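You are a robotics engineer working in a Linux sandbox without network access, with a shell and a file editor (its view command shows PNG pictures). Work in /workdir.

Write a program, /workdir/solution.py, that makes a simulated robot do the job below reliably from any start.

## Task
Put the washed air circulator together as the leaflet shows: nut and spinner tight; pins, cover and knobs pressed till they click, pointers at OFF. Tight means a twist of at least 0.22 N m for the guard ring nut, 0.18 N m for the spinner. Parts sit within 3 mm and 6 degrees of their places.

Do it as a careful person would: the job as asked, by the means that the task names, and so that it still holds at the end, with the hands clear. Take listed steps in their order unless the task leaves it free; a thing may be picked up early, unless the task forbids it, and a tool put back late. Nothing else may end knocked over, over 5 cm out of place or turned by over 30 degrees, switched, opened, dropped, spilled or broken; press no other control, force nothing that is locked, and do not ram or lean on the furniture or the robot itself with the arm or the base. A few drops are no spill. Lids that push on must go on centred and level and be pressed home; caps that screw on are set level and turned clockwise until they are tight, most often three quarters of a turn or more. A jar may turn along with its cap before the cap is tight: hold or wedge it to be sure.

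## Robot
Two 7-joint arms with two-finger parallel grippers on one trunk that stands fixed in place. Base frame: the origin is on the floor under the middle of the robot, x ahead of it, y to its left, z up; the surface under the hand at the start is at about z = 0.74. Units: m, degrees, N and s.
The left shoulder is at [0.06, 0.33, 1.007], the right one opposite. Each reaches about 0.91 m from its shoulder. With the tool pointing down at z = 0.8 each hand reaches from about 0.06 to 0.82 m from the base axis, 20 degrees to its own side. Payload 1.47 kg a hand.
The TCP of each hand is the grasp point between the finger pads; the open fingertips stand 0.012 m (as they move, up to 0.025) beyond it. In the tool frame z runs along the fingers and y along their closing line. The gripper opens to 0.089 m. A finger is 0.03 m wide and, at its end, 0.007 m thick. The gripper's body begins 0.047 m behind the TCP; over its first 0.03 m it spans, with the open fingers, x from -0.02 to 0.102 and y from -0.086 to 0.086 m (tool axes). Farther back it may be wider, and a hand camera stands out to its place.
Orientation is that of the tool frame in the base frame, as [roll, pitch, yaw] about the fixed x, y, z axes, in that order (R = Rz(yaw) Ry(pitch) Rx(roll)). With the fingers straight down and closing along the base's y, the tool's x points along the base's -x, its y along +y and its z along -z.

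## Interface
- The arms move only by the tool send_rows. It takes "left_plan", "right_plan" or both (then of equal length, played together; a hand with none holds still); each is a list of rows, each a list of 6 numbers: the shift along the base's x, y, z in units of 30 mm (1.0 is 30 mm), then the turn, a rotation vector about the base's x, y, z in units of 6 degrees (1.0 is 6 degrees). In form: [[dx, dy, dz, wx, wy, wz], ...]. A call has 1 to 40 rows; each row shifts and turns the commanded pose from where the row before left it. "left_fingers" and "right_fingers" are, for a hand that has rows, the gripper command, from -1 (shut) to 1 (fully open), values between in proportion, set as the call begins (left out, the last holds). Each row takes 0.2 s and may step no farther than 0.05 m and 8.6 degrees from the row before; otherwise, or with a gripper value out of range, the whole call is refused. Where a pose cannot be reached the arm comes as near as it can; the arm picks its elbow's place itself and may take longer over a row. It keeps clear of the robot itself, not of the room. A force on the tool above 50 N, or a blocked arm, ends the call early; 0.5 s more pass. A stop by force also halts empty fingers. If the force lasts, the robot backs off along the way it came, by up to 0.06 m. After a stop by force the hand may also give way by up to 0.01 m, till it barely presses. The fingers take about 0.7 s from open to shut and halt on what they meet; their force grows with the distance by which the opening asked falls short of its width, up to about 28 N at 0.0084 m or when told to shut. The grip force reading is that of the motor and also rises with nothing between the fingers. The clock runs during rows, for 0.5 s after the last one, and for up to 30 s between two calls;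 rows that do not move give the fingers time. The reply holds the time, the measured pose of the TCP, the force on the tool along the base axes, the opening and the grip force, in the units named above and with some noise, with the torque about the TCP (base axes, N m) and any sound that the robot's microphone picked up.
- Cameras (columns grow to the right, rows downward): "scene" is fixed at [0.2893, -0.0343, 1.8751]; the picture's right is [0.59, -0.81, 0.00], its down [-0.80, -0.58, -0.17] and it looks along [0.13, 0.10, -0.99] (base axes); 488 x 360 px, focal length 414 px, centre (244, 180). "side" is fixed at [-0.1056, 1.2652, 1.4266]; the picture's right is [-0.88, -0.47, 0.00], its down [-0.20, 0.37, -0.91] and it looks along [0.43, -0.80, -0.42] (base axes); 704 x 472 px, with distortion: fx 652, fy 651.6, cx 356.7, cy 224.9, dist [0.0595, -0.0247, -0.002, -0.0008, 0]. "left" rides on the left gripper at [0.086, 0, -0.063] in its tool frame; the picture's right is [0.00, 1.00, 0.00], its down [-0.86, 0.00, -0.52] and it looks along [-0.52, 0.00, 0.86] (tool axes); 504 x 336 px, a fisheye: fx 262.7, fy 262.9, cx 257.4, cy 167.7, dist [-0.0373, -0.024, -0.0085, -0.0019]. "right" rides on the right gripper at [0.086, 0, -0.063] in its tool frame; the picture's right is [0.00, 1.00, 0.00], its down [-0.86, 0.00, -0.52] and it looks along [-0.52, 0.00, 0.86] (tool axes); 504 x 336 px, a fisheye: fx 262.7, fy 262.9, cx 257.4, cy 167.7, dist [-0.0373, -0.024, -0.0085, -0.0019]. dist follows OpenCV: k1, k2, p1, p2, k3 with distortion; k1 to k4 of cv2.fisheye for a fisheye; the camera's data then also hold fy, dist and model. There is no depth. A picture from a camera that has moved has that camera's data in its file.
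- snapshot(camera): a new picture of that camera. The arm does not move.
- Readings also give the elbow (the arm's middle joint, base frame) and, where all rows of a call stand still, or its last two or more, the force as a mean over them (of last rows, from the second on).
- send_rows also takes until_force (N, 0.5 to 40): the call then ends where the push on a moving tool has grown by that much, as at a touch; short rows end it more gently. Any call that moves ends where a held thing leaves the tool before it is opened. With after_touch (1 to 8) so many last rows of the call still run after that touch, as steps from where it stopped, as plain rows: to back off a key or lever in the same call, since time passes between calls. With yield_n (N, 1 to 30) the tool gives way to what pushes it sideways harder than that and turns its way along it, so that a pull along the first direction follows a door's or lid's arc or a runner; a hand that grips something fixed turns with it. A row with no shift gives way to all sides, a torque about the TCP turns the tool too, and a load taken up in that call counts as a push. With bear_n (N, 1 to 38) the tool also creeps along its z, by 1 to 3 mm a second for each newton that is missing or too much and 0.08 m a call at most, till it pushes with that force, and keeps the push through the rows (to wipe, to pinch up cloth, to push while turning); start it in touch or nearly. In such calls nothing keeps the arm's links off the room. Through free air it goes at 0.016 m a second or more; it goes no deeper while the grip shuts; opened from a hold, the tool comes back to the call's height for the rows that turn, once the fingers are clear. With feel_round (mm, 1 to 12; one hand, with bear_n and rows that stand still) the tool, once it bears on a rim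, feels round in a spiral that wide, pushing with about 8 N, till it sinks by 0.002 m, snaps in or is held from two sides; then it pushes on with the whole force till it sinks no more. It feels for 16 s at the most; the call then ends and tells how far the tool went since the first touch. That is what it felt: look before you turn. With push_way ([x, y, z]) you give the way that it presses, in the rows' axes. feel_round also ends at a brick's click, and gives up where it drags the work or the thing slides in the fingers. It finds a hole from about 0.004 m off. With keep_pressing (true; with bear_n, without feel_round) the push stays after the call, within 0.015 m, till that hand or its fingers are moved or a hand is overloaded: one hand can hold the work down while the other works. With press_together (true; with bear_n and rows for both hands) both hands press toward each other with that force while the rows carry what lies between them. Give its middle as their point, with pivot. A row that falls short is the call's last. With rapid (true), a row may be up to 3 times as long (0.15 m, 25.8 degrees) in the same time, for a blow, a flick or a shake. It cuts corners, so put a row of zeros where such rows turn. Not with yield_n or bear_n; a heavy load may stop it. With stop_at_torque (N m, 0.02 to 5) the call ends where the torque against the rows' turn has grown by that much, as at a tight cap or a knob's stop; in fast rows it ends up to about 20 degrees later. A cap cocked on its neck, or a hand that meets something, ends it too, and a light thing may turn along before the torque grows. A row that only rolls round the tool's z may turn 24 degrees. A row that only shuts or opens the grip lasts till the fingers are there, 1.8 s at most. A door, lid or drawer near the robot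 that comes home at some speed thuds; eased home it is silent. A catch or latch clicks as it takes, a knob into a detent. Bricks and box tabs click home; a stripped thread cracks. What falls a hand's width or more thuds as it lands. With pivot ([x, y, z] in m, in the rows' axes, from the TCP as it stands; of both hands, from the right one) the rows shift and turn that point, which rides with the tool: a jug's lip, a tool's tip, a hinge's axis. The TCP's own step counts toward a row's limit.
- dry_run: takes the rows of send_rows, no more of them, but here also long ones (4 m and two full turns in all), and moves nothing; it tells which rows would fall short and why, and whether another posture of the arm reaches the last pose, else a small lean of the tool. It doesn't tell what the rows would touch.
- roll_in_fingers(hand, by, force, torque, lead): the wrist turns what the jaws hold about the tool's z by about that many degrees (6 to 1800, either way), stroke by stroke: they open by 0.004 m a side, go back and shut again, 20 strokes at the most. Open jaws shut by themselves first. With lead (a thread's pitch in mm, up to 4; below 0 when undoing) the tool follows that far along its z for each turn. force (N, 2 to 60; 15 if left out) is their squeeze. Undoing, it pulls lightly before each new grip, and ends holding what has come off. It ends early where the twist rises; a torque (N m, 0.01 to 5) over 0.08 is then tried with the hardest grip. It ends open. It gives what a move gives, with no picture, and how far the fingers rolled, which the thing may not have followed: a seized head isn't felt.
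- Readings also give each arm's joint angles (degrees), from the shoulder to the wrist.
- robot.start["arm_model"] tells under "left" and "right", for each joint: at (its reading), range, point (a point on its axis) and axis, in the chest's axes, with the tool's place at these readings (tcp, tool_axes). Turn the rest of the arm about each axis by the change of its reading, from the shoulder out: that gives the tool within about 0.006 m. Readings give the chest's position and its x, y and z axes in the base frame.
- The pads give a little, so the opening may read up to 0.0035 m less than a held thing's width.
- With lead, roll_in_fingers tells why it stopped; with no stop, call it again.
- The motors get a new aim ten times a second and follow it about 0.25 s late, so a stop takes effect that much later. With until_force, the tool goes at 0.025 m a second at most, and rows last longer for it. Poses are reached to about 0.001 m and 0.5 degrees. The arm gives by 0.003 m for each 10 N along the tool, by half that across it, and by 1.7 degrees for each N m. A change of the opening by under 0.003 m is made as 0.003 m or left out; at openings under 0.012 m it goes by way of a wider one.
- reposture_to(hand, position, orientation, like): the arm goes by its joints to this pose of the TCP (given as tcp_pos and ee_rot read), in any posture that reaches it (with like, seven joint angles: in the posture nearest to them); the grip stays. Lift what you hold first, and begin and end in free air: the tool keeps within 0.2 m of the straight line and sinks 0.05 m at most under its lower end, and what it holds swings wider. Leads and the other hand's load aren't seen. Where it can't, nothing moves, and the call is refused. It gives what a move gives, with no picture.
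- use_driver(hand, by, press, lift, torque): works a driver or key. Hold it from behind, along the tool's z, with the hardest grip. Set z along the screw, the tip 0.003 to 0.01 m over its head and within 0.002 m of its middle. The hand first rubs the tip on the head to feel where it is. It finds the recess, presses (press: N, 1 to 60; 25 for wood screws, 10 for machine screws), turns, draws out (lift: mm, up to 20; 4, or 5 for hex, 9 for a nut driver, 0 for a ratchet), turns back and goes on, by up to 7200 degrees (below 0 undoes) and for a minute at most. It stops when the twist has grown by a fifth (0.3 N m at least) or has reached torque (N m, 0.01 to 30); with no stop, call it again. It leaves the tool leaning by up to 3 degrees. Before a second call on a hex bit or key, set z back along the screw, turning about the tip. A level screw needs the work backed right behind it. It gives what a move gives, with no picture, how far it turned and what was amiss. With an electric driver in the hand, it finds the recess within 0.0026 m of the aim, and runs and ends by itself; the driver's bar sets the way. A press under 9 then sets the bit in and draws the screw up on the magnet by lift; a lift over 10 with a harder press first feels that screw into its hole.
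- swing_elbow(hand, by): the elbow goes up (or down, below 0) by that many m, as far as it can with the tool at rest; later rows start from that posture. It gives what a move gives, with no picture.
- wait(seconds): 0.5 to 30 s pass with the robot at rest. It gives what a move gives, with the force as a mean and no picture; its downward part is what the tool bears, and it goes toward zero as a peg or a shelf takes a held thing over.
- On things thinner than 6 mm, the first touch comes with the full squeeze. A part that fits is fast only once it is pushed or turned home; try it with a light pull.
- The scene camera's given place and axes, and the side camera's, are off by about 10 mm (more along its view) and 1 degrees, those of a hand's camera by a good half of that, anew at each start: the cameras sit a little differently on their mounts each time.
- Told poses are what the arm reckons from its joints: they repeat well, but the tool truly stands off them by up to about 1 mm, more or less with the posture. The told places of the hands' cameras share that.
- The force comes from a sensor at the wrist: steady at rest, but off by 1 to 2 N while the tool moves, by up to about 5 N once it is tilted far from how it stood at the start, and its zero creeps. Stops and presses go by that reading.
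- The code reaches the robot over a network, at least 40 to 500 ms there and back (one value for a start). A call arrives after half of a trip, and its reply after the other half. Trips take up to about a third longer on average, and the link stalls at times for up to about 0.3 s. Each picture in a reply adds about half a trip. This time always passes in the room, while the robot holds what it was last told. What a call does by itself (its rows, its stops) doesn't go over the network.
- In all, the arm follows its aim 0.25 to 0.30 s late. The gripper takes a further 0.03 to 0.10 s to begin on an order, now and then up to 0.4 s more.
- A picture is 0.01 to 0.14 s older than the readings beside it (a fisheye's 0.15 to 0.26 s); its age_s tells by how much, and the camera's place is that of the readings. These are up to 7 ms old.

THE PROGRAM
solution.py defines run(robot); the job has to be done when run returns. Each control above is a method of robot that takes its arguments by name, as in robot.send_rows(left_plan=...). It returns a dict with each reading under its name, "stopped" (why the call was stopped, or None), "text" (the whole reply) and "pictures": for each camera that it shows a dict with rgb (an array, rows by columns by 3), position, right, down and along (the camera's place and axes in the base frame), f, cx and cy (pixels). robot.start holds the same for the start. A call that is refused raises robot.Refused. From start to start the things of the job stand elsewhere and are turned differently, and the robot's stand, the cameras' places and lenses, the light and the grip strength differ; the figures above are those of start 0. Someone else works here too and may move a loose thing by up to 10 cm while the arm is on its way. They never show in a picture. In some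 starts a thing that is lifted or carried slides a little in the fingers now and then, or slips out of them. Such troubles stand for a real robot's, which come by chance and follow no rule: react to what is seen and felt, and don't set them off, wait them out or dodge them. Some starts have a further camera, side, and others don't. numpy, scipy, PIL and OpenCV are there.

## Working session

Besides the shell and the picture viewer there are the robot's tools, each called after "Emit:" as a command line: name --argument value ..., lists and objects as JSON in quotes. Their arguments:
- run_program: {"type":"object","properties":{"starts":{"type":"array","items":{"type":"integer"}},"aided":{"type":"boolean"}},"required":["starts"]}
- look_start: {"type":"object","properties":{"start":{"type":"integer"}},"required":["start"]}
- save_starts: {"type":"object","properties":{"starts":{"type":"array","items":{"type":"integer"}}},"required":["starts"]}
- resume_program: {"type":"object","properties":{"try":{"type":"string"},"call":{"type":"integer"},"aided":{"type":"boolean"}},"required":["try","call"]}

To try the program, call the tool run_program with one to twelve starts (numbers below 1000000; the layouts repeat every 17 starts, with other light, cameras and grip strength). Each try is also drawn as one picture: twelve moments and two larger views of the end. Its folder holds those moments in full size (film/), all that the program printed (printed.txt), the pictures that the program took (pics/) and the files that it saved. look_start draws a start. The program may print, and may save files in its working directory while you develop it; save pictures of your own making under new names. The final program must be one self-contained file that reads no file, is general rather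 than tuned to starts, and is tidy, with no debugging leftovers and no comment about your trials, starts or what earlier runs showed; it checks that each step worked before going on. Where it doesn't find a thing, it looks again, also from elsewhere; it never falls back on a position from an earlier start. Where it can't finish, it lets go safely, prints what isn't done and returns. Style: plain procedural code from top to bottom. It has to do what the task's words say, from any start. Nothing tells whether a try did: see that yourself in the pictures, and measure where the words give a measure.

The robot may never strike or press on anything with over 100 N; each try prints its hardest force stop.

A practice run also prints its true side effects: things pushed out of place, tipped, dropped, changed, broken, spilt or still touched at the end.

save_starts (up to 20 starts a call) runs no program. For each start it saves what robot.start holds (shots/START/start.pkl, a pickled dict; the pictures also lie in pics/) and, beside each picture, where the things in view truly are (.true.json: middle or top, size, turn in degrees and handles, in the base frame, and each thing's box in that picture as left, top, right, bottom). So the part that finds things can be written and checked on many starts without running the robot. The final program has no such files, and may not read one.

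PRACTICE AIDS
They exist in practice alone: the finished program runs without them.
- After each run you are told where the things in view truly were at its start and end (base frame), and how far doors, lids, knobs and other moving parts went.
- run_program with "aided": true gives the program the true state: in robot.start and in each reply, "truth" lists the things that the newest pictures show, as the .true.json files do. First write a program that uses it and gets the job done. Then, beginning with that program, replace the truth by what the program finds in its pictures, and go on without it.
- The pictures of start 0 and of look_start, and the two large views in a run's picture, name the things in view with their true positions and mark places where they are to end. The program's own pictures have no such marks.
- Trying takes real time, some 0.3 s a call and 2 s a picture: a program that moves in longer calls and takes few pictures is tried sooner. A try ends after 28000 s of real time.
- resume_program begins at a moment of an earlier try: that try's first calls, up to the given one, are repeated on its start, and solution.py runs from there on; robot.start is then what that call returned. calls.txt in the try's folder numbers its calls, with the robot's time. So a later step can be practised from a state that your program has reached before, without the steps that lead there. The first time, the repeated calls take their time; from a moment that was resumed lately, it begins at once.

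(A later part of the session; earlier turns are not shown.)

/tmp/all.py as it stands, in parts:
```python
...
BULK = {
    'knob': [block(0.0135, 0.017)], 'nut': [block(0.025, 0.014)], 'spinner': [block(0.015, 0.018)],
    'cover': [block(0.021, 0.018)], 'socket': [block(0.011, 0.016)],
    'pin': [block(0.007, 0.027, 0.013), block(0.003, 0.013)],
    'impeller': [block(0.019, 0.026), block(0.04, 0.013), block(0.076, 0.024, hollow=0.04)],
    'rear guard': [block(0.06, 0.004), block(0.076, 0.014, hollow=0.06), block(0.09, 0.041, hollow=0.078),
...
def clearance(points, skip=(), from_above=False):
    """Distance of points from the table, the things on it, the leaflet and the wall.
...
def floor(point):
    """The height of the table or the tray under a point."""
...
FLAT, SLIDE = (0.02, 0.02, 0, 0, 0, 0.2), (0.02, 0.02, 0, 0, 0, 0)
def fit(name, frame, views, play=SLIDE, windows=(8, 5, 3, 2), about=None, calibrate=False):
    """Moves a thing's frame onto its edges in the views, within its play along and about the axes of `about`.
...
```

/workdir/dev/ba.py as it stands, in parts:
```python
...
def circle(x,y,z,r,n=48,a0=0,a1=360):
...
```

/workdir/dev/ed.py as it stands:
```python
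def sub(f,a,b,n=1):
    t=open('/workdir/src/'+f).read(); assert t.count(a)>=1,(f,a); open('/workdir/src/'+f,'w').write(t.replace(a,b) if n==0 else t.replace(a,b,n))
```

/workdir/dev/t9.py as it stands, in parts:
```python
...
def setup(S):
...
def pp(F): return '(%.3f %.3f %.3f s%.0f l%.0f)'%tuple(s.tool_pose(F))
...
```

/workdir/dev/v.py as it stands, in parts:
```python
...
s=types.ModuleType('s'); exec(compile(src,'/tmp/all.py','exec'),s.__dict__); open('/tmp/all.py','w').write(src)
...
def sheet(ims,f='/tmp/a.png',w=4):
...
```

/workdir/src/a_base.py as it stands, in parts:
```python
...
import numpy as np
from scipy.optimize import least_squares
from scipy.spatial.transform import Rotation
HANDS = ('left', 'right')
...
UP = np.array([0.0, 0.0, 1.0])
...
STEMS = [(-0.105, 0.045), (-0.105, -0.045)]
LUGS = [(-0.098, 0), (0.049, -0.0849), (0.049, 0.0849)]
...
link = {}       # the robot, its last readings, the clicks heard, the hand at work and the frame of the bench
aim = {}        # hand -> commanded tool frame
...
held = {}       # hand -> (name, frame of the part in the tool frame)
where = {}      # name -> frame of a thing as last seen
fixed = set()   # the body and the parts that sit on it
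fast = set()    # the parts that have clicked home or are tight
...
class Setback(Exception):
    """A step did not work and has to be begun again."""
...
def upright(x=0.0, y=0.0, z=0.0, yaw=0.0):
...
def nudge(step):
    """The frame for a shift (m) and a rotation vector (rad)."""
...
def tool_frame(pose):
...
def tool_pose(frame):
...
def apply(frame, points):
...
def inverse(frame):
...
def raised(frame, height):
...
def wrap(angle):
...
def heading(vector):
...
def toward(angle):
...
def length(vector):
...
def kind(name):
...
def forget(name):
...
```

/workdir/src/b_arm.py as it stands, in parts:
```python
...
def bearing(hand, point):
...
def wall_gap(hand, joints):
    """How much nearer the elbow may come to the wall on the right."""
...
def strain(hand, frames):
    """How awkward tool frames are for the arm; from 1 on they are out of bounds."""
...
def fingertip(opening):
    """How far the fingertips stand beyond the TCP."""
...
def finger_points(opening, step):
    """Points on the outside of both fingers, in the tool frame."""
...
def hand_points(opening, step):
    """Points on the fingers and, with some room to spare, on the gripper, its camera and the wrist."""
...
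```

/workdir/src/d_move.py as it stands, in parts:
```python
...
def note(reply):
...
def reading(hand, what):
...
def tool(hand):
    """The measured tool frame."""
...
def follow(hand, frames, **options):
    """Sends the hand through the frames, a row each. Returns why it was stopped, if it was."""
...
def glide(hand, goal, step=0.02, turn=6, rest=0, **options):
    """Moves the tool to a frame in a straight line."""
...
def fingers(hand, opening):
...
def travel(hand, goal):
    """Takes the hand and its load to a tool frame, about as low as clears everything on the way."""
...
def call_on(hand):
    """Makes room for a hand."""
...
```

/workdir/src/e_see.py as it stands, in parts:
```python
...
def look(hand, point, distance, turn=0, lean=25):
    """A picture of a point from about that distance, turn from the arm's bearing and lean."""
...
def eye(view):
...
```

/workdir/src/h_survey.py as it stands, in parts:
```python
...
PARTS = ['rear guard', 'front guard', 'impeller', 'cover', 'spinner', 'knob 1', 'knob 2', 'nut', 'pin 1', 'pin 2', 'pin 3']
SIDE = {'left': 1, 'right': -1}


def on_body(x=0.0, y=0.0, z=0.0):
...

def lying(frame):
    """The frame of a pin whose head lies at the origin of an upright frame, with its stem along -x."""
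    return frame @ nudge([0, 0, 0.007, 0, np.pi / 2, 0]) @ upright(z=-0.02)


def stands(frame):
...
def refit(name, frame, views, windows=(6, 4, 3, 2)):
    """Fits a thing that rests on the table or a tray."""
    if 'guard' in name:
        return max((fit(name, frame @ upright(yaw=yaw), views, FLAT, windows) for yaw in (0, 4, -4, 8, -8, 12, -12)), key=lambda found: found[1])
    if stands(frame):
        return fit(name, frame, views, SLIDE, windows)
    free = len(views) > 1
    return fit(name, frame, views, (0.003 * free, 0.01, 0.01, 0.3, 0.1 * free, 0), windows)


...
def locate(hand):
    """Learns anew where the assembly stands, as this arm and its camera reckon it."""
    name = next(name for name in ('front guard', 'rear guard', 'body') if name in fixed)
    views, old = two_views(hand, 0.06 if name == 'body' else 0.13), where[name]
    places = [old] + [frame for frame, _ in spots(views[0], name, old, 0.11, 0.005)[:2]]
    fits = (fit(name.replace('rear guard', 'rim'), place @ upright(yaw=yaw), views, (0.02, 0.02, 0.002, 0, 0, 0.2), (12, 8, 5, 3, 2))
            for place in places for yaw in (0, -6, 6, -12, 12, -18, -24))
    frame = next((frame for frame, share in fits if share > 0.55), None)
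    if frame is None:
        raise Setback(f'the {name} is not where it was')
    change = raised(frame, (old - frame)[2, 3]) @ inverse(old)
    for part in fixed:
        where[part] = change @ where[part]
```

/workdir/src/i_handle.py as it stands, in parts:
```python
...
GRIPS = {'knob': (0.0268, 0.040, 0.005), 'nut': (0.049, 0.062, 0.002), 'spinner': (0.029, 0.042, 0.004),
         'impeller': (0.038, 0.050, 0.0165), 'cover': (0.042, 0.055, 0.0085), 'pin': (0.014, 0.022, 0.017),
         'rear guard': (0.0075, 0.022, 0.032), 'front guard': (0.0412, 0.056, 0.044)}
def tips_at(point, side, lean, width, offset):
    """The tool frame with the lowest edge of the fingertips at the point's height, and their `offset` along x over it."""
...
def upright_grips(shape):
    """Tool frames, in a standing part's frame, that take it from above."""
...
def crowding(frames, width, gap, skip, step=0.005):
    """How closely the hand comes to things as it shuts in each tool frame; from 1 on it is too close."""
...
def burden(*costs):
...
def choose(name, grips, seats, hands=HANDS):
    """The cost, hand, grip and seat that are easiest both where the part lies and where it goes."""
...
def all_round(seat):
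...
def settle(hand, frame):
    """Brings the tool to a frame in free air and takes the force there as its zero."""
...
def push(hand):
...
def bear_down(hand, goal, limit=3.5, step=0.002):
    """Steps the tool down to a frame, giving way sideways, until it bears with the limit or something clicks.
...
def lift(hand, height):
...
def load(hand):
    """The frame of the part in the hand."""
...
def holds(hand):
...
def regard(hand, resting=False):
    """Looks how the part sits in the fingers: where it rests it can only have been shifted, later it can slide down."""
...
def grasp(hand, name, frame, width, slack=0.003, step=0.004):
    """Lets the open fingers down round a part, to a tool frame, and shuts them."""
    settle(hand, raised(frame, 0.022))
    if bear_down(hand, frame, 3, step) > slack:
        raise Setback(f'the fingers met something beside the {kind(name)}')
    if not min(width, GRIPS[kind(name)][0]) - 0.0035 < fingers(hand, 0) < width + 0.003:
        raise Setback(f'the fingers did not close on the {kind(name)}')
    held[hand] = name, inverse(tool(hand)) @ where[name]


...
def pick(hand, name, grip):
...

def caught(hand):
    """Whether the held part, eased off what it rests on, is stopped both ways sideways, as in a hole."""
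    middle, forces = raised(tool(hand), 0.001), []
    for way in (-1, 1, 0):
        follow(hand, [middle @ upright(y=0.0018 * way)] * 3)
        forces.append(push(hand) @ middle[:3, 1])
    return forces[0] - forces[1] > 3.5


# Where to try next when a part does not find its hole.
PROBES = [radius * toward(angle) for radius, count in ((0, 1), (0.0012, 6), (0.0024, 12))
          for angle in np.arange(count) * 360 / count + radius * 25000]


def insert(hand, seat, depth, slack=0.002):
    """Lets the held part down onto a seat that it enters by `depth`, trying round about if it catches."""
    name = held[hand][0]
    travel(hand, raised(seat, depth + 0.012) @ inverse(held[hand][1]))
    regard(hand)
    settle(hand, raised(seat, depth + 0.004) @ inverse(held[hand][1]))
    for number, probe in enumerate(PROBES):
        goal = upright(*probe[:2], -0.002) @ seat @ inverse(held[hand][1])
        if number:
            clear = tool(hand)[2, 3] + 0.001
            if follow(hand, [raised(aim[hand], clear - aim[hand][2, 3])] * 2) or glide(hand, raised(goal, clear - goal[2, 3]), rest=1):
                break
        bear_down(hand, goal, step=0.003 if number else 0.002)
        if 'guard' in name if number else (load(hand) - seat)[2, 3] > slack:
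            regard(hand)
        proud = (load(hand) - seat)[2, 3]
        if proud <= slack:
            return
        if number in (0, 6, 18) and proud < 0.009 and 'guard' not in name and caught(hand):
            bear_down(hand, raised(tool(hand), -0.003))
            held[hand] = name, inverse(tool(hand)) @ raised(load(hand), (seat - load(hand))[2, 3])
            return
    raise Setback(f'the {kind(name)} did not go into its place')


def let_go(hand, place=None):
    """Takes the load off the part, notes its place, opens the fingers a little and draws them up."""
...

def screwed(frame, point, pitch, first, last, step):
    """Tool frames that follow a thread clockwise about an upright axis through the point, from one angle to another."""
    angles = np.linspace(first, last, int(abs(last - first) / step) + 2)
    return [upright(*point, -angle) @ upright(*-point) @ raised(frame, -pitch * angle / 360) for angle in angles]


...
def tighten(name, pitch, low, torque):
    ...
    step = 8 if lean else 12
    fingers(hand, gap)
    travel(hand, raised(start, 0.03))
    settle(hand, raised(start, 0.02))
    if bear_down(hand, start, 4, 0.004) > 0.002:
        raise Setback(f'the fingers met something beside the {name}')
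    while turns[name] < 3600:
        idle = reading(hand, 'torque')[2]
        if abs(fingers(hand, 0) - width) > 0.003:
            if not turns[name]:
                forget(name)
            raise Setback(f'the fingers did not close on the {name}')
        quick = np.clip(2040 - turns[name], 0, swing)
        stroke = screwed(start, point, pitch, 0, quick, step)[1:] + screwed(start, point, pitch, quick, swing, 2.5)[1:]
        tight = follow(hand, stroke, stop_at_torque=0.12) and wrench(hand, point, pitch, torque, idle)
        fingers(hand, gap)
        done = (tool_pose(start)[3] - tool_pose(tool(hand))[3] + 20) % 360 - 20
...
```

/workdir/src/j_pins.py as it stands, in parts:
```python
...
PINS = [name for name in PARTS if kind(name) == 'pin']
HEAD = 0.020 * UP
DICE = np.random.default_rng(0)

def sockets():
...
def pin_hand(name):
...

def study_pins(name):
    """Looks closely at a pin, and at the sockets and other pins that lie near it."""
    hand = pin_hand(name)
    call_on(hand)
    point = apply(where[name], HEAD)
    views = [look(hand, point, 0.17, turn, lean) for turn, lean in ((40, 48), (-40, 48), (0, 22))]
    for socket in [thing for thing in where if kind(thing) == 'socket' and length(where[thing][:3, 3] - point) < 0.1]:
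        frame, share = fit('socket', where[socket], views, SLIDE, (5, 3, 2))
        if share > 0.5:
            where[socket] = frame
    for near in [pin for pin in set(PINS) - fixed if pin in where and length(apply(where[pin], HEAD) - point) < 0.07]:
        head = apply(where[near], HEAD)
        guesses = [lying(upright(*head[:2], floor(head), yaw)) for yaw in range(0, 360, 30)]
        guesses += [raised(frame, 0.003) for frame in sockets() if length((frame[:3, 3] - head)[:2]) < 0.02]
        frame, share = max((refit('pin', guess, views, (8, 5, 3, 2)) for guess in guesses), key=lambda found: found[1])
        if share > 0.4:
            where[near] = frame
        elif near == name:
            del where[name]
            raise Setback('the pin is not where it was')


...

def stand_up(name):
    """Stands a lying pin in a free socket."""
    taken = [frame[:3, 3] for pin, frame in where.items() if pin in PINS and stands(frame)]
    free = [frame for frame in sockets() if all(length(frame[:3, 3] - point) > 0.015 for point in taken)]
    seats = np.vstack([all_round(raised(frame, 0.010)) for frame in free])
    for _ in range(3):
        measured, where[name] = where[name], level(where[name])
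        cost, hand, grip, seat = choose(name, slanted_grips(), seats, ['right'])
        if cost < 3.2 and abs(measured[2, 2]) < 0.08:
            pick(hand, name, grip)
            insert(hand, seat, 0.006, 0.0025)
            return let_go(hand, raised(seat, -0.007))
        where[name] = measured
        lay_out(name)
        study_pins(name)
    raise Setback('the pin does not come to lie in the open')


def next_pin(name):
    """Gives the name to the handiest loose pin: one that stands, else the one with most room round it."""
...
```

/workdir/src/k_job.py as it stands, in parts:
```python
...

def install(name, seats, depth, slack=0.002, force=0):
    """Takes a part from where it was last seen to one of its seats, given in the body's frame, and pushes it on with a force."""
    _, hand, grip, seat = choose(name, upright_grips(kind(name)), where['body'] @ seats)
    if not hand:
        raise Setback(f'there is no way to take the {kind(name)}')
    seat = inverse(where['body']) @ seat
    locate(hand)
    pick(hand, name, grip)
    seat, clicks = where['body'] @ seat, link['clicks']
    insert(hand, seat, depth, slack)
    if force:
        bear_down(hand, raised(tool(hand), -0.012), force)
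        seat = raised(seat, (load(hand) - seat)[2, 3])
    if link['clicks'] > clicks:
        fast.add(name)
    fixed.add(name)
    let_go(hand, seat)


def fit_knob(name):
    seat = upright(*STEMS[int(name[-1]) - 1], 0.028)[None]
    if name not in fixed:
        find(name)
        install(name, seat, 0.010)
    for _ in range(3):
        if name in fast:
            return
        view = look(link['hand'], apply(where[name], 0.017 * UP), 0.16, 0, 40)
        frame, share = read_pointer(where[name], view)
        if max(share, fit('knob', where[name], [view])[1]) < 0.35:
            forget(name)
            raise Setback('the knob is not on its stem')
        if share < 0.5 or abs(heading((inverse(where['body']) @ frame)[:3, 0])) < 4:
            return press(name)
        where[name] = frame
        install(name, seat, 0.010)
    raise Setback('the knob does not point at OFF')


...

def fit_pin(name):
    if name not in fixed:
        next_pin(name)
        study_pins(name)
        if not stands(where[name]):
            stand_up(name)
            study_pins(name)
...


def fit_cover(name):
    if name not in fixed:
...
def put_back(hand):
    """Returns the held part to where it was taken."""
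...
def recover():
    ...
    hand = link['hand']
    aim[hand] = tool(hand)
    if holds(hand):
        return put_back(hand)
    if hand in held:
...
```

```bash
cd /workdir/dev; cat > p.py <<'E'
from ed import sub
sub('a_base.py','from scipy.optimize import least_squares','from scipy.optimize import differential_evolution, least_squares')
# survey
sub('h_survey.py','''    free = len(views) > 1
    return fit(name, frame, views, (0.003 * free, 0.01, 0.01, 0.3, 0.1 * free, 0), windows)
''','''    return fit(name, frame, views, (0.01, 0.01, 0, 0, 0, 0.3), windows, upright(*apply(frame, HEAD)))
''')
sub('h_survey.py','''SIDE = {'left': 1, 'right': -1}
''','''SIDE = {'left': 1, 'right': -1}
HEAD = 0.020 * UP
''')
sub('h_survey.py','''def lying(frame):
    """The frame of a pin whose head lies at the origin of an upright frame, with its stem along -x."""
    return frame @ nudge([0, 0, 0.007, 0, np.pi / 2, 0]) @ upright(z=-0.02)
''','''def lying(frame, tilt=0):
    """The frame of a pin whose head lies at the origin of an upright frame, with its stem along -x and raised by the tilt."""
    return frame @ nudge([0.007, 0, 0, 0, np.radians(90 + tilt), 0]) @ upright(-0.007, 0, -0.027)
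''')
sub('h_survey.py','''    fits = (fit(name.replace('rear guard', 'rim'), place @ upright(yaw=yaw), views, (0.02, 0.02, 0.002, 0, 0, 0.2), (12, 8, 5, 3, 2))
            for place in places for yaw in (0, -6, 6, -12, 12, -18, -24))
    frame = next((frame for frame, share in fits if share > 0.55), None)
    if frame is None:
        raise Setback(f'the {name} is not where it was')
''','''    frame, share = old, 0
    for guess in [place @ upright(yaw=yaw) for place in places for yaw in (0, -6, 6, -12, 12, -18, -24)]:
        if share < 0.55:
            found = fit(name.replace('rear guard', 'rim'), guess, views, (0.02, 0.02, 0.002, 0, 0, 0.2), (12, 8, 5, 3, 2))
            frame, share = found if found[1] > share else (frame, share)
    if share < 0.55 - 0.05 * sum(kind(part) == 'pin' for part in fixed):
        raise Setback(f'the {name} is not where it was')
''')
# handle
t=open('/workdir/src/i_handle.py').read()
a,b=t.index('def caught'),t.index('def screwed')
t=t[:a]+'''def caught(hand):
    """Whether the held part, eased off what it rests on, is stopped both ways sideways, as in a hole."""
    middle, places = raised(tool(hand), 0.001), []
    for way in (-1, 1, 0):
        follow(hand, [middle @ upright(y=0.002 * way)] * 3)
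        places.append(tool(hand)[:3, 3])
    return length(places[0] - places[1]) < 0.002


# Where to try, one after the other, till a part finds its hole.
PROBES = [upright(*radius * toward(angle)) for radius, count in ((0, 1), (0.0012, 6), (0.0024, 12))
          for angle in np.arange(count) * 360 / count + radius * 25000]


def probe(hand, seat, limit):
    """Eases the held part off what it rests on, moves it over a seat and lets it down. Returns how far it sank."""
    goal, level = raised(seat, -0.002) @ inverse(held[hand][1]), tool(hand)[2, 3]
    for frame in (aim[hand], goal):
        if glide(hand, raised(frame, level + 0.001 - frame[2, 3]), rest=1):
            raise Setback(f'the {hand} hand was stopped: {link["reply"]["stopped"]}')
    bear_down(hand, goal, limit, 0.0025)
    return level - tool(hand)[2, 3]


def insert(hand, seat, depth, slack=0.002):
    """Lets the held part down onto a seat that it enters by `depth`, trying round about if it catches."""
    name = held[hand][0]
    travel(hand, raised(seat, depth + 0.012) @ inverse(held[hand][1]))
    regard(hand)
    settle(hand, raised(seat, depth + 0.003) @ inverse(held[hand][1]))
    for number, shift in enumerate(PROBES):
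        dropped = probe(hand, shift @ seat, 3.5) > 0.7 * depth and number > 0
        if (load(hand) - seat)[2, 3] > slack and (number == 0 or 'guard' in name):
            regard(hand)
        proud = (load(hand) - seat)[2, 3]
        if proud <= slack:
            return
        if proud < 0.009 and 'guard' not in name and (dropped or (number % 6 == 0 and caught(hand))):
            bear_down(hand, raised(tool(hand), -0.003))
            held[hand] = name, inverse(tool(hand)) @ raised(load(hand), (seat - load(hand))[2, 3])
            return
    raise Setback(f'the {kind(name)} did not go into its place')


def let_go(hand, place=None):
    """Takes the load off the part, notes its place, opens the fingers a little and draws them up."""
    name = held[hand][0]
    follow(hand, [upright(*(tool(hand) - aim[hand])[:3, 3]) @ aim[hand]] * 2)
    where[name] = load(hand) if place is None else place
    del held[hand]
    fingers(hand, reading(hand, 'opening') + 0.008)
    lift(hand, 0.03)


def press(name):
    """Looks that a part sits on its place and presses straight down on it with the shut fingertips until it clicks."""
    top = BULK[kind(name)][0][1] * UP
    ways = [(0, 0), (0, 0.011), (0, -0.011)] + [(lean, -0.0145) for lean in (8, 16, 24, 32, 40)]
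    options = np.array([tips_at(apply(where[name], top), side, lean, 0, offset) for lean, offset in ways for side in range(0, 360, 15)])
    crowded = burden(crowding(options, 0, 0, [name])) + abs(tool_pose(options)[:, 4]) / 40
    costs = np.array([burden(strain(hand, options)) + crowded for hand in HANDS])
    hand, frame = HANDS[costs.min(1).argmin()], options[costs.min(0).argmin()]
    call_on(hand)
    seen, share = fit(name, where[name], [look(hand, apply(where[name], top), 0.16, 0, 36)])
    if share < 0.3:
        forget(name)
        raise Setback(f'the {kind(name)} is not on its place')
    frame = upright(*(seen - where[name])[:3, 3]) @ frame
    fingers(hand, 0)
    travel(hand, raised(frame, 0.02))
    settle(hand, raised(frame, 0.008))
    start, clicks = aim[hand], link['clicks']
    if bear_down(hand, raised(frame, -0.01), 26, 0.003) > 0.001 and link['clicks'] == clicks:
        follow(hand, [aim[hand]] * 15, bear_n=38, push_way=[0, 0, -1])
    glide(hand, raised(start, 0.015), step=0.008)
    if link['clicks'] == clicks:
        raise Setback(f'the {kind(name)} did not click')
    fast.add(name)


'''+t[b:]
t=t.replace('''    if not min(width, GRIPS[kind(name)][0]) - 0.0035 < fingers(hand, 0) < width + 0.003:''','''    if abs(fingers(hand, 0) - width) > 0.003:''')
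open('/workdir/src/i_handle.py','w').write(t)

t=open('/workdir/src/j_pins.py').read()
t=t.replace("HEAD = 0.020 * UP\n","")
a,b=t.index('def study_pins'),t.index('def stand_up')
t=t[:a]+'''def pin_from(name, views):
    """How a pin lies or stands where its head was seen, and the share of its edges that agree."""
    head = apply(where[name], HEAD)
    guesses = [lying(upright(*head[:2], floor(head), yaw)) for yaw in range(0, 360, 30)]
    guesses += [raised(frame, 0.003) for frame in sockets() if length((frame[:3, 3] - head)[:2]) < 0.02]
    fits = [max((refit(name, guess, views, (8, 5, 3, 2)) for guess in guesses), key=lambda found: found[1])]
    frame = fits[0][0]
    if not stands(frame) and clearance(apply(frame, np.outer([0, 0.004, 0.008], UP)), PINS).min() < 0.002:
        fits += [refit(name, lying(bed(frame), tilt), views, (8, 5, 3, 2)) for tilt in (8, 14, 20, 26)]
    return max(fits, key=lambda found: found[1])


def study_pins(name):
    """Looks closely at a pin, and at the sockets and other pins that lie near it."""
    hand = pin_hand(name)
    call_on(hand)
    point = apply(where[name], HEAD)
    views = [look(hand, point, 0.17, turn, lean) for turn, lean in ((55, 0), (-55, 0), (0, 30))]
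    for socket in [thing for thing in where if kind(thing) == 'socket' and length(where[thing][:3, 3] - point) < 0.1]:
        frame, share = fit('socket', where[socket], views, SLIDE, (5, 3, 2))
        if share > 0.5:
            where[socket] = frame
    for near in [pin for pin in PINS if pin in set(where) - fixed and length(apply(where[pin], HEAD) - point) < 0.07]:
        frame, share = pin_from(near, views)
        if share > 0.4:
            where[near] = frame
        elif near == name:
            del where[name]
            raise Setback('the pin is not where it was')


def bed(frame):
    """The upright frame on the floor under a lying pin's head, with the stem along its -x."""
    head = apply(frame, HEAD)
    return upright(*head[:2], floor(head), heading(frame[:3, 2]))


def slanted_grips():
    """Tool frames, in a lying pin's frame, that take its head from so far behind that it can be turned upright."""
    grips = [tips_at(np.array([0.002, 0, 0.0015]), 180, lean, 0.014, -0.015) for lean in (57, 62, 52)]
    return inverse(lying(np.eye(4))) @ np.array(grips)


def pin_grips(hand, name, quarter, settings):
    """Costs, tool frames and gaps of grips on a lying pin: across its head in even quarters of a turn, else end to end.

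    The settings are the hand's skew and lean, how far the pin lies in from the pads' tips and off their middle,
    and which part of the head is meant. In a narrow place only a corner of the pads gets round the pin.
    """
    pin, (skew, lean, deep, offset, along) = where[name], settings
    width, contacts = (0.027, [0 * UP, 0.027 * UP]) if quarter % 2 else (0.014, [(0, -0.007, 0.02), (0, 0.007, 0.02)])
    contacts = apply(pin, contacts + np.outer(along * (1 - quarter % 2), UP)[:, None])
    frames = tool_frame(np.c_[contacts.mean(1), heading(pin[:3, 2]) + 90 * quarter + skew, lean])
    outline = apply(pin, [(0, side * radius, z) for side in (-1, 1) for radius, z in ((0.003, 0), (0.007, 0.013), (0.007, 0.027))])
    across = apply(inverse(frames), outline)[..., 1]
    middles = np.c_[-offset, (across.max(1) + across.min(1)) / 2, deep - fingertip(width)]
    frames[:, :3, 3] = apply(frames, middles[:, None])[:, 0]
    gaps, on_pad = np.ptp(across, axis=1) + 0.004, apply(inverse(frames), contacts)
    cover = np.minimum(0.015 - abs(on_pad[..., 0]), fingertip(width) - on_pad[..., 2]).min(1)
    lowest = apply(frames, finger_points(width, 0.03))[..., 2].min(1) - bed(pin)[2, 3]
    crowded = [crowding(frame, width, gap, [name], 0.003) for frame, gap in zip(frames, gaps)]
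    costs = burden(np.array(crowded), np.maximum(1 - cover / 0.005, 0), np.maximum(1.8 - lowest / 0.001, 0))
    return costs + 0.5 * burden(strain(hand, frames)) + abs(skew) / 100 + abs(lean) / 300, frames, gaps


def any_grip(hand, name):
    """The tool frame, width and gap that get round a lying pin best, whichever way it then sits in the fingers."""
    options, bounds = [], [(-25, 25), (-28, 56), (0.0015, 0.008), (-0.0135, 0.0135), (-0.005, 0.005)]
    for quarter in range(4):
        best = differential_evolution(lambda settings: pin_grips(hand, name, quarter, settings)[0], bounds, popsize=8, maxiter=20,
                                      seed=DICE, polish=False, updating='deferred', vectorized=True)
        costs, frames, gaps = pin_grips(hand, name, quarter, best.x[:, None])
        options.append((costs[0] + DICE.uniform(0, 0.15), frames[0], (0.014, 0.027)[quarter % 2], gaps[0]))
    return min(options, key=lambda option: option[0])[1:]


def lay_out(name):
    """Takes a lying pin from wherever it is and lays it in the open, with its stem pointing away from the right arm."""
    hand = pin_hand(name)
    frame, width, gap = any_grip(hand, name)
    grip, slanted = inverse(lying(bed(where[name]))) @ frame, slanted_grips()[0]
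    points = [apply(where['tray 1'], (x, y, 0.004)) for x in (-0.03, 0.02, 0.07) for y in (-0.07, 0, 0.07)]
    turns_off = np.array([0, 15, -15, 30, -30, 60, -60, 90, -90, 135, -135, 180])
    spots = np.array([lying(upright(*point, bearing('right', point) + 180 + turn)) for point in points for turn in turns_off])
    costs = 3 * burden(strain(hand, spots @ grip), crowding(spots @ grip, width, width + 0.02, [name]))
    costs += np.minimum(burden(strain('right', spots @ slanted), crowding(spots @ slanted, 0.014, 0.04, [name])), 8)
    spot = spots[np.argmin(costs + np.tile(abs(turns_off), len(points)) / 30)]
    call_on(hand)
    fingers(hand, gap)
    travel(hand, raised(frame, 0.04))
    grasp(hand, name, frame, width, 0.0015, 0.002)
    if glide(hand, raised(aim[hand], 0.005), step=0.002, rest=2) or push(hand)[2] < -1.2:
        glide(hand, frame, step=0.002)
        let_go(hand)
        raise Setback('the pin does not come free')
    lift(hand, 0.025)
    travel(hand, raised(spot @ grip, 0.025))
    settle(hand, raised(spot @ grip, 0.012))
    bear_down(hand, raised(spot @ grip, -0.006), 2)
    let_go(hand, spot)


'''+t[b:]
t=t.replace('''        measured, where[name] = where[name], level(where[name])
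        cost, hand, grip, seat = choose(name, slanted_grips(), seats, ['right'])
        if cost < 3.2 and abs(measured[2, 2]) < 0.08:''','''        cost, hand, grip, seat = choose(name, slanted_grips(), seats, ['right'])
        if cost < 3.2 and where[name][2, 2] > -0.05:''').replace('''        where[name] = measured
''','')
open('/workdir/src/j_pins.py','w').write(t)

t=open('/workdir/src/k_job.py').read()
a,b=t.index('def install'),t.index('def fit_knob')
t=t[:a]+'''def bring(name, seats, depth, slack):
    """Takes a part from where it was last seen to one of its seats, given in the body's frame. Returns the hand and the seat."""
    _, hand, grip, seat = choose(name, upright_grips(kind(name)), where['body'] @ seats)
    if not hand:
        raise Setback(f'there is no way to take the {kind(name)}')
    seat = inverse(where['body']) @ seat
    locate(hand)
    pick(hand, name, grip)
    insert(hand, where['body'] @ seat, depth, slack)
    return hand, where['body'] @ seat


def install(name, seats, depth, slack=0.002):
    hand, seat = bring(name, seats, depth, slack)
    fixed.add(name)
    let_go(hand, seat)


'''+t[b:]
a,b=t.index('def fit_pin'),t.index('def fit_cover')
t=t[:a]+'''def work_in(hand, name):
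    """Works a pin that is in the front guard's lug on into the rear guard's, moving the loose front guard round about."""
    seat, clicks = raised(load(hand), (where['rear guard'] - load(hand))[2, 3] + 0.037), link['clicks']
    for shift in PROBES:
        probe(hand, shift @ seat, 10)
        if (load(hand) - seat)[2, 3] < 0.002:
            bear_down(hand, raised(tool(hand), -0.01 * (link['clicks'] == clicks)), 20, 0.003)
            fixed.add(name)
            if link['clicks'] > clicks:
                fast.add(name)
            return let_go(hand)
    raise Setback('the pin does not go into the rear guard')


def fit_pin(name):
    if name not in fixed:
        next_pin(name)
        study_pins(name)
        if not stands(where[name]):
            stand_up(name)
            study_pins(name)
        if not stands(where[name]):
            raise Setback('the pin does not stand in its socket')
        seat = inverse(where['body']) @ where['front guard'] @ upright(*LUGS[PINS.index(name)], 0.006)
        work_in(bring(name, all_round(seat), 0.003, 0.0015)[0], name)
    if name not in fast:
        press(name)


'''+t[b:]
t=t.replace('''    aim[hand] = tool(hand)
    if holds(hand):
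        return put_back(hand)''','''    if wall_gap(hand, reading(hand, 'joint angles')) < -0.01:
        note(link['robot'].swing_elbow(hand=hand, by=0.1))
    aim[hand] = tool(hand)
    if holds(hand):
        return put_back(hand)''')
open('/workdir/src/k_job.py','w').write(t)
E
python p.py; cat > t28.py <<'E'
# any_grip planning on all layouts (truth poses)
from t9 import *
for S in map(int,sys.argv[1:]):
    setup(S); B=s.where['body']
    for n,z in (('rear guard',.1),('nut',.103),('impeller',.124),('spinner',.15),('front guard',.136)): s.where[n]=B@s.upright(z=z); s.fixed.add(n)
    for i in (1,2): s.where[f'knob {i}']=B@s.upright(*s.STEMS[i-1],0.026)
    for n in s.PINS:
        if s.stands(s.where[n]): continue
        t=time.time(); h=s.pin_hand(n)
        fr,w,g=s.any_grip(h,n); t=time.time()-t
        seats=np.vstack([s.all_round(s.raised(f,0.010)) for f in s.sockets()])
        c=s.choose(n,s.slanted_grips(),seats,['right'])[0]
        P=s.where[n]; k=s.apply(s.inverse(fr)@P,[(0,0,0),(0,0,0.027)] if w>0.02 else [(0,0,0.015),(0,0,0.02),(0,0,0.025)])
        cov=np.minimum(0.015-abs(k[:,0]),s.fingertip(w)-k[:,2])
        print(S,n,h,'direct %.1f'%c,'tilt %.2f'%P[2,2],pp(fr),'turn %.0f'%s.wrap(s.tool_pose(fr)[3]-s.heading(P[:3,2])),'w %.3f g %.4f'%(w,g),'clear %.1f'%(5-5*s.crowding(fr,w,g,[n],0.003)),'cover',cov*1000,'strain %.2f'%s.strain(h,fr),'%.1fs'%t,flush=True)
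E
timeout 500 python t28.py 0 1 2 3
```

```text
0 pin 1 right direct 40.0 tilt -0.22 (0.290 -0.155 0.776 s-38 l-25) turn -97 w 0.027 g 0.0313 clear 0.1 cover [1.53 1.85] strain 0.53 14.5s
0 pin 2 right direct 18.9 tilt -0.02 (0.322 -0.237 0.771 s-96 l2) turn -83 w 0.027 g 0.0320 clear 2.7 cover [5.02 4.46] strain 0.94 14.5s
0 pin 3 right direct 40.0 tilt -0.02 (0.346 -0.282 0.774 s-55 l-18) turn 0 w 0.014 g 0.0181 clear 4.2 cover [1.23 2.67 3.82] strain 0.40 14.1s
1 pin 2 right direct 18.2 tilt -0.02 (0.455 -0.289 0.777 s-29 l-23) turn 1 w 0.014 g 0.0183 clear 1.1 cover [ 0.61  2.52 -1.71] strain 0.21 14.4s
1 pin 3 right direct 40.0 tilt -0.02 (0.511 -0.323 0.772 s19 l-1) turn 90 w 0.027 g 0.0310 clear 3.8 cover [4.2  4.18] strain 0.00 13.1s
2 pin 1 right direct 6.9 tilt -0.02 (0.451 -0.199 0.776 s-4 l-28) turn 179 w 0.014 g 0.0183 clear 1.4 cover [-0.09  2.25 -0.17] strain 0.16 9.1s
2 pin 2 right direct 18.2 tilt -0.02 (0.474 -0.296 0.771 s64 l-1) turn 97 w 0.027 g 0.0320 clear 2.5 cover [4.41 4.8 ] strain 0.04 13.1s
2 pin 3 right direct 40.0 tilt -0.02 (0.511 -0.319 0.771 s73 l0) turn 180 w 0.014 g 0.0180 clear 5.0 cover [5.06 4.98 2.1 ] strain 0.03 14.2s
3 pin 1 right direct 18.0 tilt -0.02 (0.553 -0.159 0.772 s-2 l1) turn -77 w 0.027 g 0.0325 clear 1.9 cover [3.05 4.44] strain 0.01 9.8s
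3 pin 3 right direct 12.5 tilt -0.02 (0.541 -0.285 0.775 s0 l39) turn -92 w 0.027 g 0.0313 clear -1.0 cover [3.26 3.4 ] strain 0.16 11.5s
```

```bash
cd /workdir/dev; (timeout 560 python t28.py 4 5 6 7 8 9 > /tmp/o1 &  timeout 560 python t28.py 10 11 12 13 14 15 16 > /tmp/o2; wait); cat /tmp/o1 /tmp/o2; cat > t32.py <<'E'
# top view of the pins round the sockets
from t9 import *
ims=[]
for S in range(17):
    setup(S); T=s.inverse(s.where['tray 1']); im=np.full((380,260,3),255,np.uint8); k=2000
    def px(p): return (int((p[0]+0.185)*k),int((0.02-p[1])*k))
    cv2.rectangle(im,px((-0.155,0.165)),px((0.155,-0.165)),(90,90,90),1); cv2.rectangle(im,px((-0.151,0.161)),px((0.151,-0.161)),(90,90,90),1)
    for a in s.SOCKETS: cv2.circle(im,px(a),int(0.011*k),(0,0,0),1)
    for n in s.PINS:
        F=T@s.where[n]
        if s.stands(F): cv2.circle(im,px(F[:3,3]),int(.007*k),(255,128,0),-1); continue
        P=s.apply(F,[(0,y,z) for y,z in((-.00275,0),(-.00275,.013),(-.007,.013),(-.007,.027),(.007,.027),(.007,.013),(.00275,.013),(.00275,0))])
        cv2.fillPoly(im,[np.array([px(p) for p in P])],(255,128,0) if F[2,2]>-0.1 else (255,0,0)); cv2.putText(im,n[-1],px(P[3]),0,0.4,(0,0,255),1)
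    cv2.putText(im,str(S),(4,370),0,0.6,(0,0,0),1); ims.append(im)
sheet(ims,w=6)
E
python t32.py
```

```text
4 pin 1 right direct 6.7 tilt -0.02 (0.502 -0.193 0.771 s56 l-0) turn 90 w 0.027 g 0.0310 clear 5.0 cover [5.36 4.89] strain 0.01 12.6s
4 pin 2 right direct 6.9 tilt -0.02 (0.512 -0.260 0.772 s-47 l0) turn 0 w 0.014 g 0.0181 clear 4.5 cover [-4.01  0.98  4.62] strain 0.02 13.3s
4 pin 3 right direct 40.0 tilt -0.44 (0.522 -0.384 0.768 s-102 l-1) turn 1 w 0.014 g 0.0183 clear 5.0 cover [-2.26  2.26  4.59] strain 0.32 13.6s
5 pin 1 right direct 2.2 tilt -0.02 (0.564 -0.156 0.771 s26 l-0) turn -90 w 0.027 g 0.0310 clear 5.0 cover [5.49 5.01] strain 0.02 13.1s
5 pin 2 right direct 18.2 tilt -0.02 (0.517 -0.243 0.770 s43 l-0) turn -87 w 0.027 g 0.0315 clear -1.5 cover [5.94 5.47] strain 0.01 12.7s
5 pin 3 right direct 14.8 tilt -0.02 (0.554 -0.285 0.771 s-85 l1) turn -100 w 0.027 g 0.0323 clear 4.1 cover [4.34 4.51] strain 0.28 12.1s
6 pin 1 right direct 14.5 tilt -0.02 (0.541 -0.131 0.771 s54 l1) turn -90 w 0.027 g 0.0310 clear 5.0 cover [5.27 4.8 ] strain 0.02 13.7s
6 pin 2 right direct 6.6 tilt -0.02 (0.552 -0.201 0.771 s15 l-0) turn -90 w 0.027 g 0.0310 clear 5.0 cover [5.4  4.92] strain 0.00 12.8s
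6 pin 3 right direct 8.2 tilt -0.02 (0.532 -0.326 0.767 s84 l-0) turn 90 w 0.027 g 0.0311 clear 5.0 cover [5.28 4.81] strain 0.15 12.9s
7 pin 1 right direct 19.3 tilt -0.02 (0.439 -0.223 0.777 s-4 l-21) turn -85 w 0.027 g 0.0318 clear 1.2 cover [2.1  1.79] strain 0.12 13.1s
7 pin 2 right direct 18.0 tilt -0.02 (0.451 -0.265 0.773 s23 l7) turn -83 w 0.027 g 0.0320 clear 0.1 cover [3.28 3.9 ] strain 0.08 13.0s
7 pin 3 right direct 8.4 tilt -0.02 (0.496 -0.293 0.771 s9 l-0) turn -0 w 0.014 g 0.0181 clear 5.0 cover [4.94 4.86 4.77] strain 0.01 13.6s
8 pin 1 right direct 16.7 tilt -0.26 (0.291 -0.120 0.771 s88 l-1) turn 90 w 0.027 g 0.0301 clear 5.0 cover [4.55 4.12] strain 0.59 16.0s
8 pin 2 right direct 40.0 tilt -0.02 (0.355 -0.210 0.771 s-25 l-0) turn 90 w 0.027 g 0.0310 clear 5.0 cover [4.76 4.62] strain 0.56 15.1s
8 pin 3 right direct 13.8 tilt -0.02 (0.326 -0.285 0.775 s-78 l-20) turn -84 w 0.027 g 0.0318 clear 4.4 cover [3.14 3.61] strain 0.79 15.0s
9 pin 2 right direct 18.9 tilt -0.02 (0.561 -0.255 0.773 s-42 l-3) turn -84 w 0.027 g 0.0319 clear -1.3 cover [2.32 2.37] strain 0.04 16.1s
9 pin 3 right direct 40.0 tilt -0.02 (0.520 -0.368 0.767 s41 l-0) turn 180 w 0.014 g 0.0180 clear 5.0 cover [5.14 5.05 4.96] strain 0.01 12.9s
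10 pin 1 right direct 23.9 tilt -0.02 (0.434 -0.171 0.771 s-29 l0) turn 96 w 0.027 g 0.0319 clear 1.5 cover [4.92 4.46] strain 0.02 14.3s
10 pin 2 right direct 7.3 tilt -0.02 (0.464 -0.211 0.771 s-22 l-0) turn 0 w 0.014 g 0.0180 clear 5.0 cover [2.67 4.94 4.86] strain 0.01 12.6s
10 pin 3 right direct 15.0 tilt -0.02 (0.387 -0.332 0.767 s87 l-0) turn 90 w 0.027 g 0.0310 clear 5.0 cover [5.31 4.84] strain 0.49 14.1s
11 pin 1 right direct 1.8 tilt -0.02 (0.556 -0.193 0.772 s21 l1) turn 180 w 0.014 g 0.0181 clear 5.0 cover [ 4.75  2.15 -2.85] strain 0.01 13.9s
11 pin 2 right direct 7.0 tilt -0.02 (0.560 -0.289 0.771 s10 l0) turn -90 w 0.027 g 0.0310 clear 5.0 cover [5.28 4.81] strain 0.01 12.0s
11 pin 3 right direct 19.1 tilt -0.02 (0.507 -0.327 0.777 s25 l-27) turn 177 w 0.014 g 0.0188 clear 2.5 cover [ 2.35 -0.03 -2.41] strain 0.16 13.4s
12 pin 2 right direct 17.6 tilt -0.02 (0.512 -0.258 0.772 s-13 l-1) turn -90 w 0.027 g 0.0310 clear 2.1 cover [3.34 3.43] strain 0.02 13.6s
12 pin 3 right direct 7.8 tilt -0.02 (0.514 -0.384 0.767 s-103 l-1) turn 92 w 0.027 g 0.0313 clear 4.4 cover [4.86 4.38] strain 0.32 13.0s
13 pin 2 right direct 10.2 tilt -0.02 (0.553 -0.204 0.771 s6 l-0) turn -180 w 0.014 g 0.0180 clear 5.0 cover [ 4.78  0.86 -4.14] strain 0.01 12.4s
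13 pin 3 right direct 9.0 tilt -0.02 (0.553 -0.270 0.771 s-15 l1) turn -180 w 0.014 g 0.0180 clear 5.0 cover [ 4.92  3.23 -1.77] strain 0.01 12.7s
14 pin 1 right direct 8.0 tilt -0.02 (0.615 -0.214 0.771 s49 l-1) turn 90 w 0.027 g 0.0310 clear 4.5 cover [4.68 4.67] strain 0.02 13.8s
14 pin 2 right direct 15.3 tilt -0.02 (0.611 -0.272 0.771 s-62 l-0) turn 0 w 0.014 g 0.0180 clear 5.0 cover [2.16 5.11 5.04] strain 0.01 13.8s
14 pin 3 right direct 14.2 tilt -0.02 (0.583 -0.288 0.777 s99 l36) turn -13 w 0.014 g 0.0209 clear 0.0 cover [-3.65  0.26  0.65] strain 0.90 13.7s
15 pin 2 right direct 18.9 tilt -0.26 (0.498 -0.266 0.778 s-3 l-28) turn 0 w 0.014 g 0.0180 clear 1.7 cover [ 1.29  2.4  -0.59] strain 0.08 13.8s
15 pin 3 right direct 19.2 tilt -0.02 (0.499 -0.310 0.777 s-11 l-25) turn -87 w 0.027 g 0.0315 clear 1.2 cover [1.75 1.87] strain 0.08 14.6s
16 pin 1 right direct 1.9 tilt -0.02 (0.588 -0.129 0.771 s14 l0) turn -90 w 0.027 g 0.0310 clear 5.0 cover [4.97 4.92] strain 0.01 13.8s
16 pin 3 right direct 35.9 tilt -0.02 (0.608 -0.336 0.767 s-23 l0) turn 0 w 0.014 g 0.0180 clear 5.0 cover [-0.06  4.94  4.86] strain 0.02 14.3s
```

View /tmp/a.png

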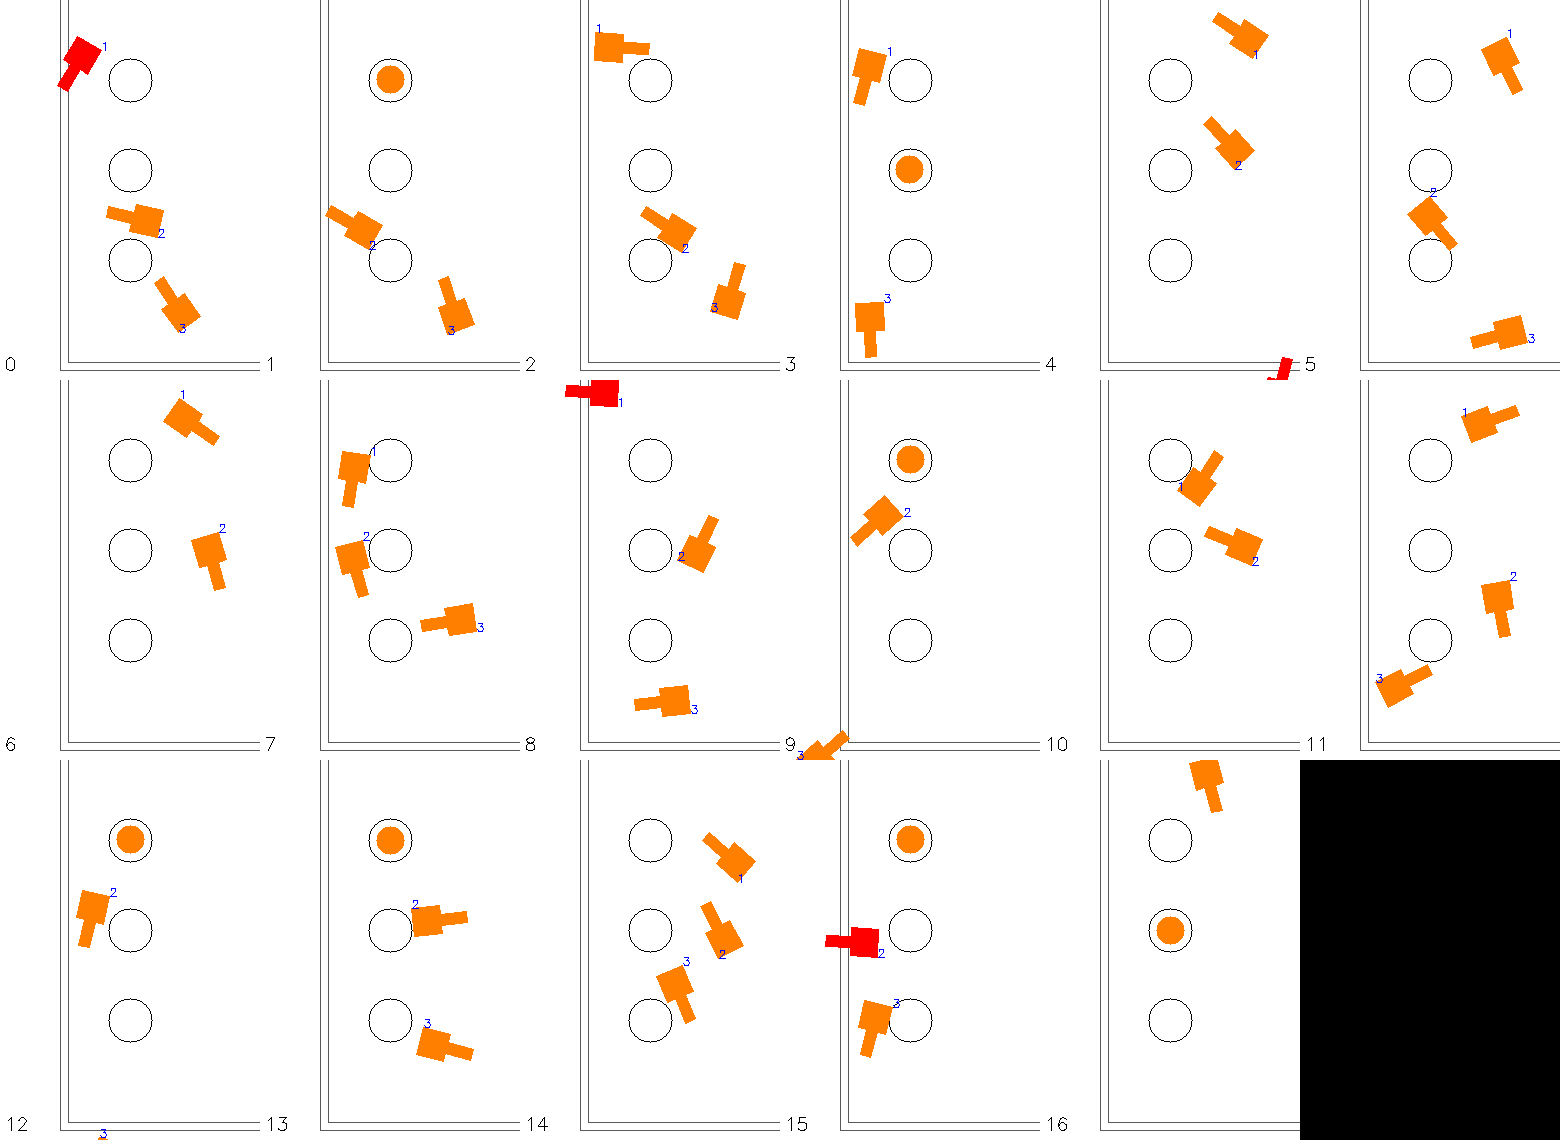

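```bash
cd /workdir/dev; cat > p.py <<'E'
t=open('/workdir/src/j_pins.py').read()
a,b=t.index('def pin_grips'),t.index('def lay_out')
t=t[:a]+'''# Ways to pinch a lying pin: the hand's turn from the pin's axis, the width, and the two spots (as radius and height) that the pads have to cover.
PINCHES = [(turn, 0.014, [(0, -0.007, 0.02), (0, 0.007, 0.02)]) for turn in (0, 180)]
PINCHES += [(turn, 0.027, [(0, 0, 0), (0, 0, 0.027)]) for turn in (90, 270)]


def pin_grips(hand, name, pinch, settings):
    """Costs, tool frames and gaps of grips on a lying pin; in a narrow place only a corner of the pads gets round it.

    The settings are the hand's skew and lean, how far the pin lies in from the pads' tips and off their middle,
    and how far along the head it is taken.
    """
    pin, (turn, width, spots), (skew, lean, deep, offset, along) = where[name], pinch, settings
    spots = apply(pin, spots + np.outer(along * (turn % 180 == 0), UP)[:, None])
    frames = tool_frame(np.c_[spots.mean(1), heading(pin[:3, 2]) + turn + skew, lean])
    corners = [(0, side * radius, z) for side in (-1, 1) for radius, z in ((0.003, 0), (0.007, 0.013), (0.007, 0.027))]
    across = apply(inverse(frames) @ pin, corners)[..., 1]
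    frames[:, :3, 3] = apply(frames, np.c_[-offset, (across.max(1) + across.min(1)) / 2, deep - fingertip(width)][:, None])[:, 0]
    gaps, on_pad, shut = np.ptp(across, axis=1) + 0.004, apply(inverse(frames), spots), finger_points(width, 0.003)
    points = apply(frames, shut + np.sign(shut * [0, 1, 0]) * (gaps - width)[:, None, None] / 2)
    margins = [np.minimum(0.015 - abs(on_pad[..., 0]), fingertip(width) - on_pad[..., 2]).min(1),
               clearance(np.hstack([points, apply(frames, shut)]), fixed | {name}).min(1),
               3 * (points[..., 2].min(1) - bed(pin)[2, 3]), clearance(apply(frames, hand_points(width, 0.03)), [name], True).min(1)]
    costs = (np.maximum(1 - np.array(margins) / 0.0045, 0) ** 2).sum(0)
    return costs + 0.3 * burden(strain(hand, frames)) + abs(skew) / 100 + abs(lean) / 300, frames, gaps


def any_grip(hand, name):
    """The tool frame, width and gap that get round a lying pin best, whichever way it then sits in the fingers."""
    options, bounds = [], [(-25, 25), (-30, 56), (0.0015, 0.008), (-0.0135, 0.0135), (-0.005, 0.005)]
    for pinch in PINCHES:
        best = differential_evolution(lambda settings: pin_grips(hand, name, pinch, settings)[0], bounds, STRAT, MAXIT, POP,
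                                      seed=DICE, polish=False, updating='deferred', vectorized=True)
        costs, frames, gaps = pin_grips(hand, name, pinch, best.x[:, None])
        options.append((costs[0] + DICE.uniform(0, 0.15), frames[0], pinch[1], gaps[0]))
        LOG.append((costs[0],best.x))
    return min(options, key=lambda option: option[0])[1:]


'''+t[b:]
open('/workdir/src/j_pins.py','w').write(t)
E
python p.py; cat > t33.py <<'E'
from t9 import *
cases=[(0,1),(1,2),(3,3),(5,2),(7,2),(9,2),(14,3),(15,3)]
s.STRAT,s.MAXIT,s.POP=sys.argv[1],int(sys.argv[2]),int(sys.argv[3])
for S,k in cases:
    setup(S); B=s.where['body']; n=f'pin {k}'; s.fixed.add('body')
    for m,z in (('rear guard',.1),('nut',.103),('impeller',.124),('spinner',.15),('front guard',.136)): s.where[m]=B@s.upright(z=z); s.fixed.add(m)
    for i in (1,2): s.where[f'knob {i}']=B@s.upright(*s.STEMS[i-1],0.026); s.fixed.add(f'knob {i}')
    for m in s.PINS:
        if m!=n and s.stands(s.where[m]): del s.where[m]
    s.LOG=[]; t=time.time(); h=s.pin_hand(n); fr,w,g=s.any_grip(h,n); t=time.time()-t
    P=s.where[n]; kk=s.apply(s.inverse(fr)@P,[(0,0,0),(0,0,0.027)] if w>0.02 else [(0,0,0.015),(0,0,0.02),(0,0,0.025)])
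    cov=np.minimum(0.015-abs(kk[:,0]),s.fingertip(w)-kk[:,2])
    print(S,k,np.array([c for c,_ in s.LOG]),pp(fr),'turn %.0f'%s.wrap(s.tool_pose(fr)[3]-s.heading(P[:3,2])),'w %.3f'%w,'clear %.1f'%(5-5*s.crowding(fr,w,g,[n],0.002)),'cover',cov*1000,'%.1fs'%t,flush=True)
E
(python t33.py best1bin 25 12 > /tmp/o1 & python t33.py rand1bin 60 12 >/tmp/o2; wait); cat /tmp/o1 /tmp/o2
```

```text
Traceback (most recent call last):
  File "/workdir/dev/t33.py", line 10, in <module>
    s.LOG=[]; t=time.time(); h=s.pin_hand(n); fr,w,g=s.any_grip(h,n); t=time.time()-t
                                                     ~~~~~~~~~~^^^^^
  File "/tmp/all.py", line 1211, in any_grip
    best = differential_evolution(lambda settings: pin_grips(hand, name, pinch, settings)[0], bounds, STRAT, MAXIT, POP,
ValueError: Please select a valid mutation strategy
Traceback (most recent call last):
  File "/workdir/dev/t33.py", line 10, in <module>
    s.LOG=[]; t=time.time(); h=s.pin_hand(n); fr,w,g=s.any_grip(h,n); t=time.time()-t
                                                     ~~~~~~~~~~^^^^^
  File "/tmp/all.py", line 1211, in any_grip
    best = differential_evolution(lambda settings: pin_grips(hand, name, pinch, settings)[0], bounds, STRAT, MAXIT, POP,
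ValueError: Please select a valid mutation strategy
```

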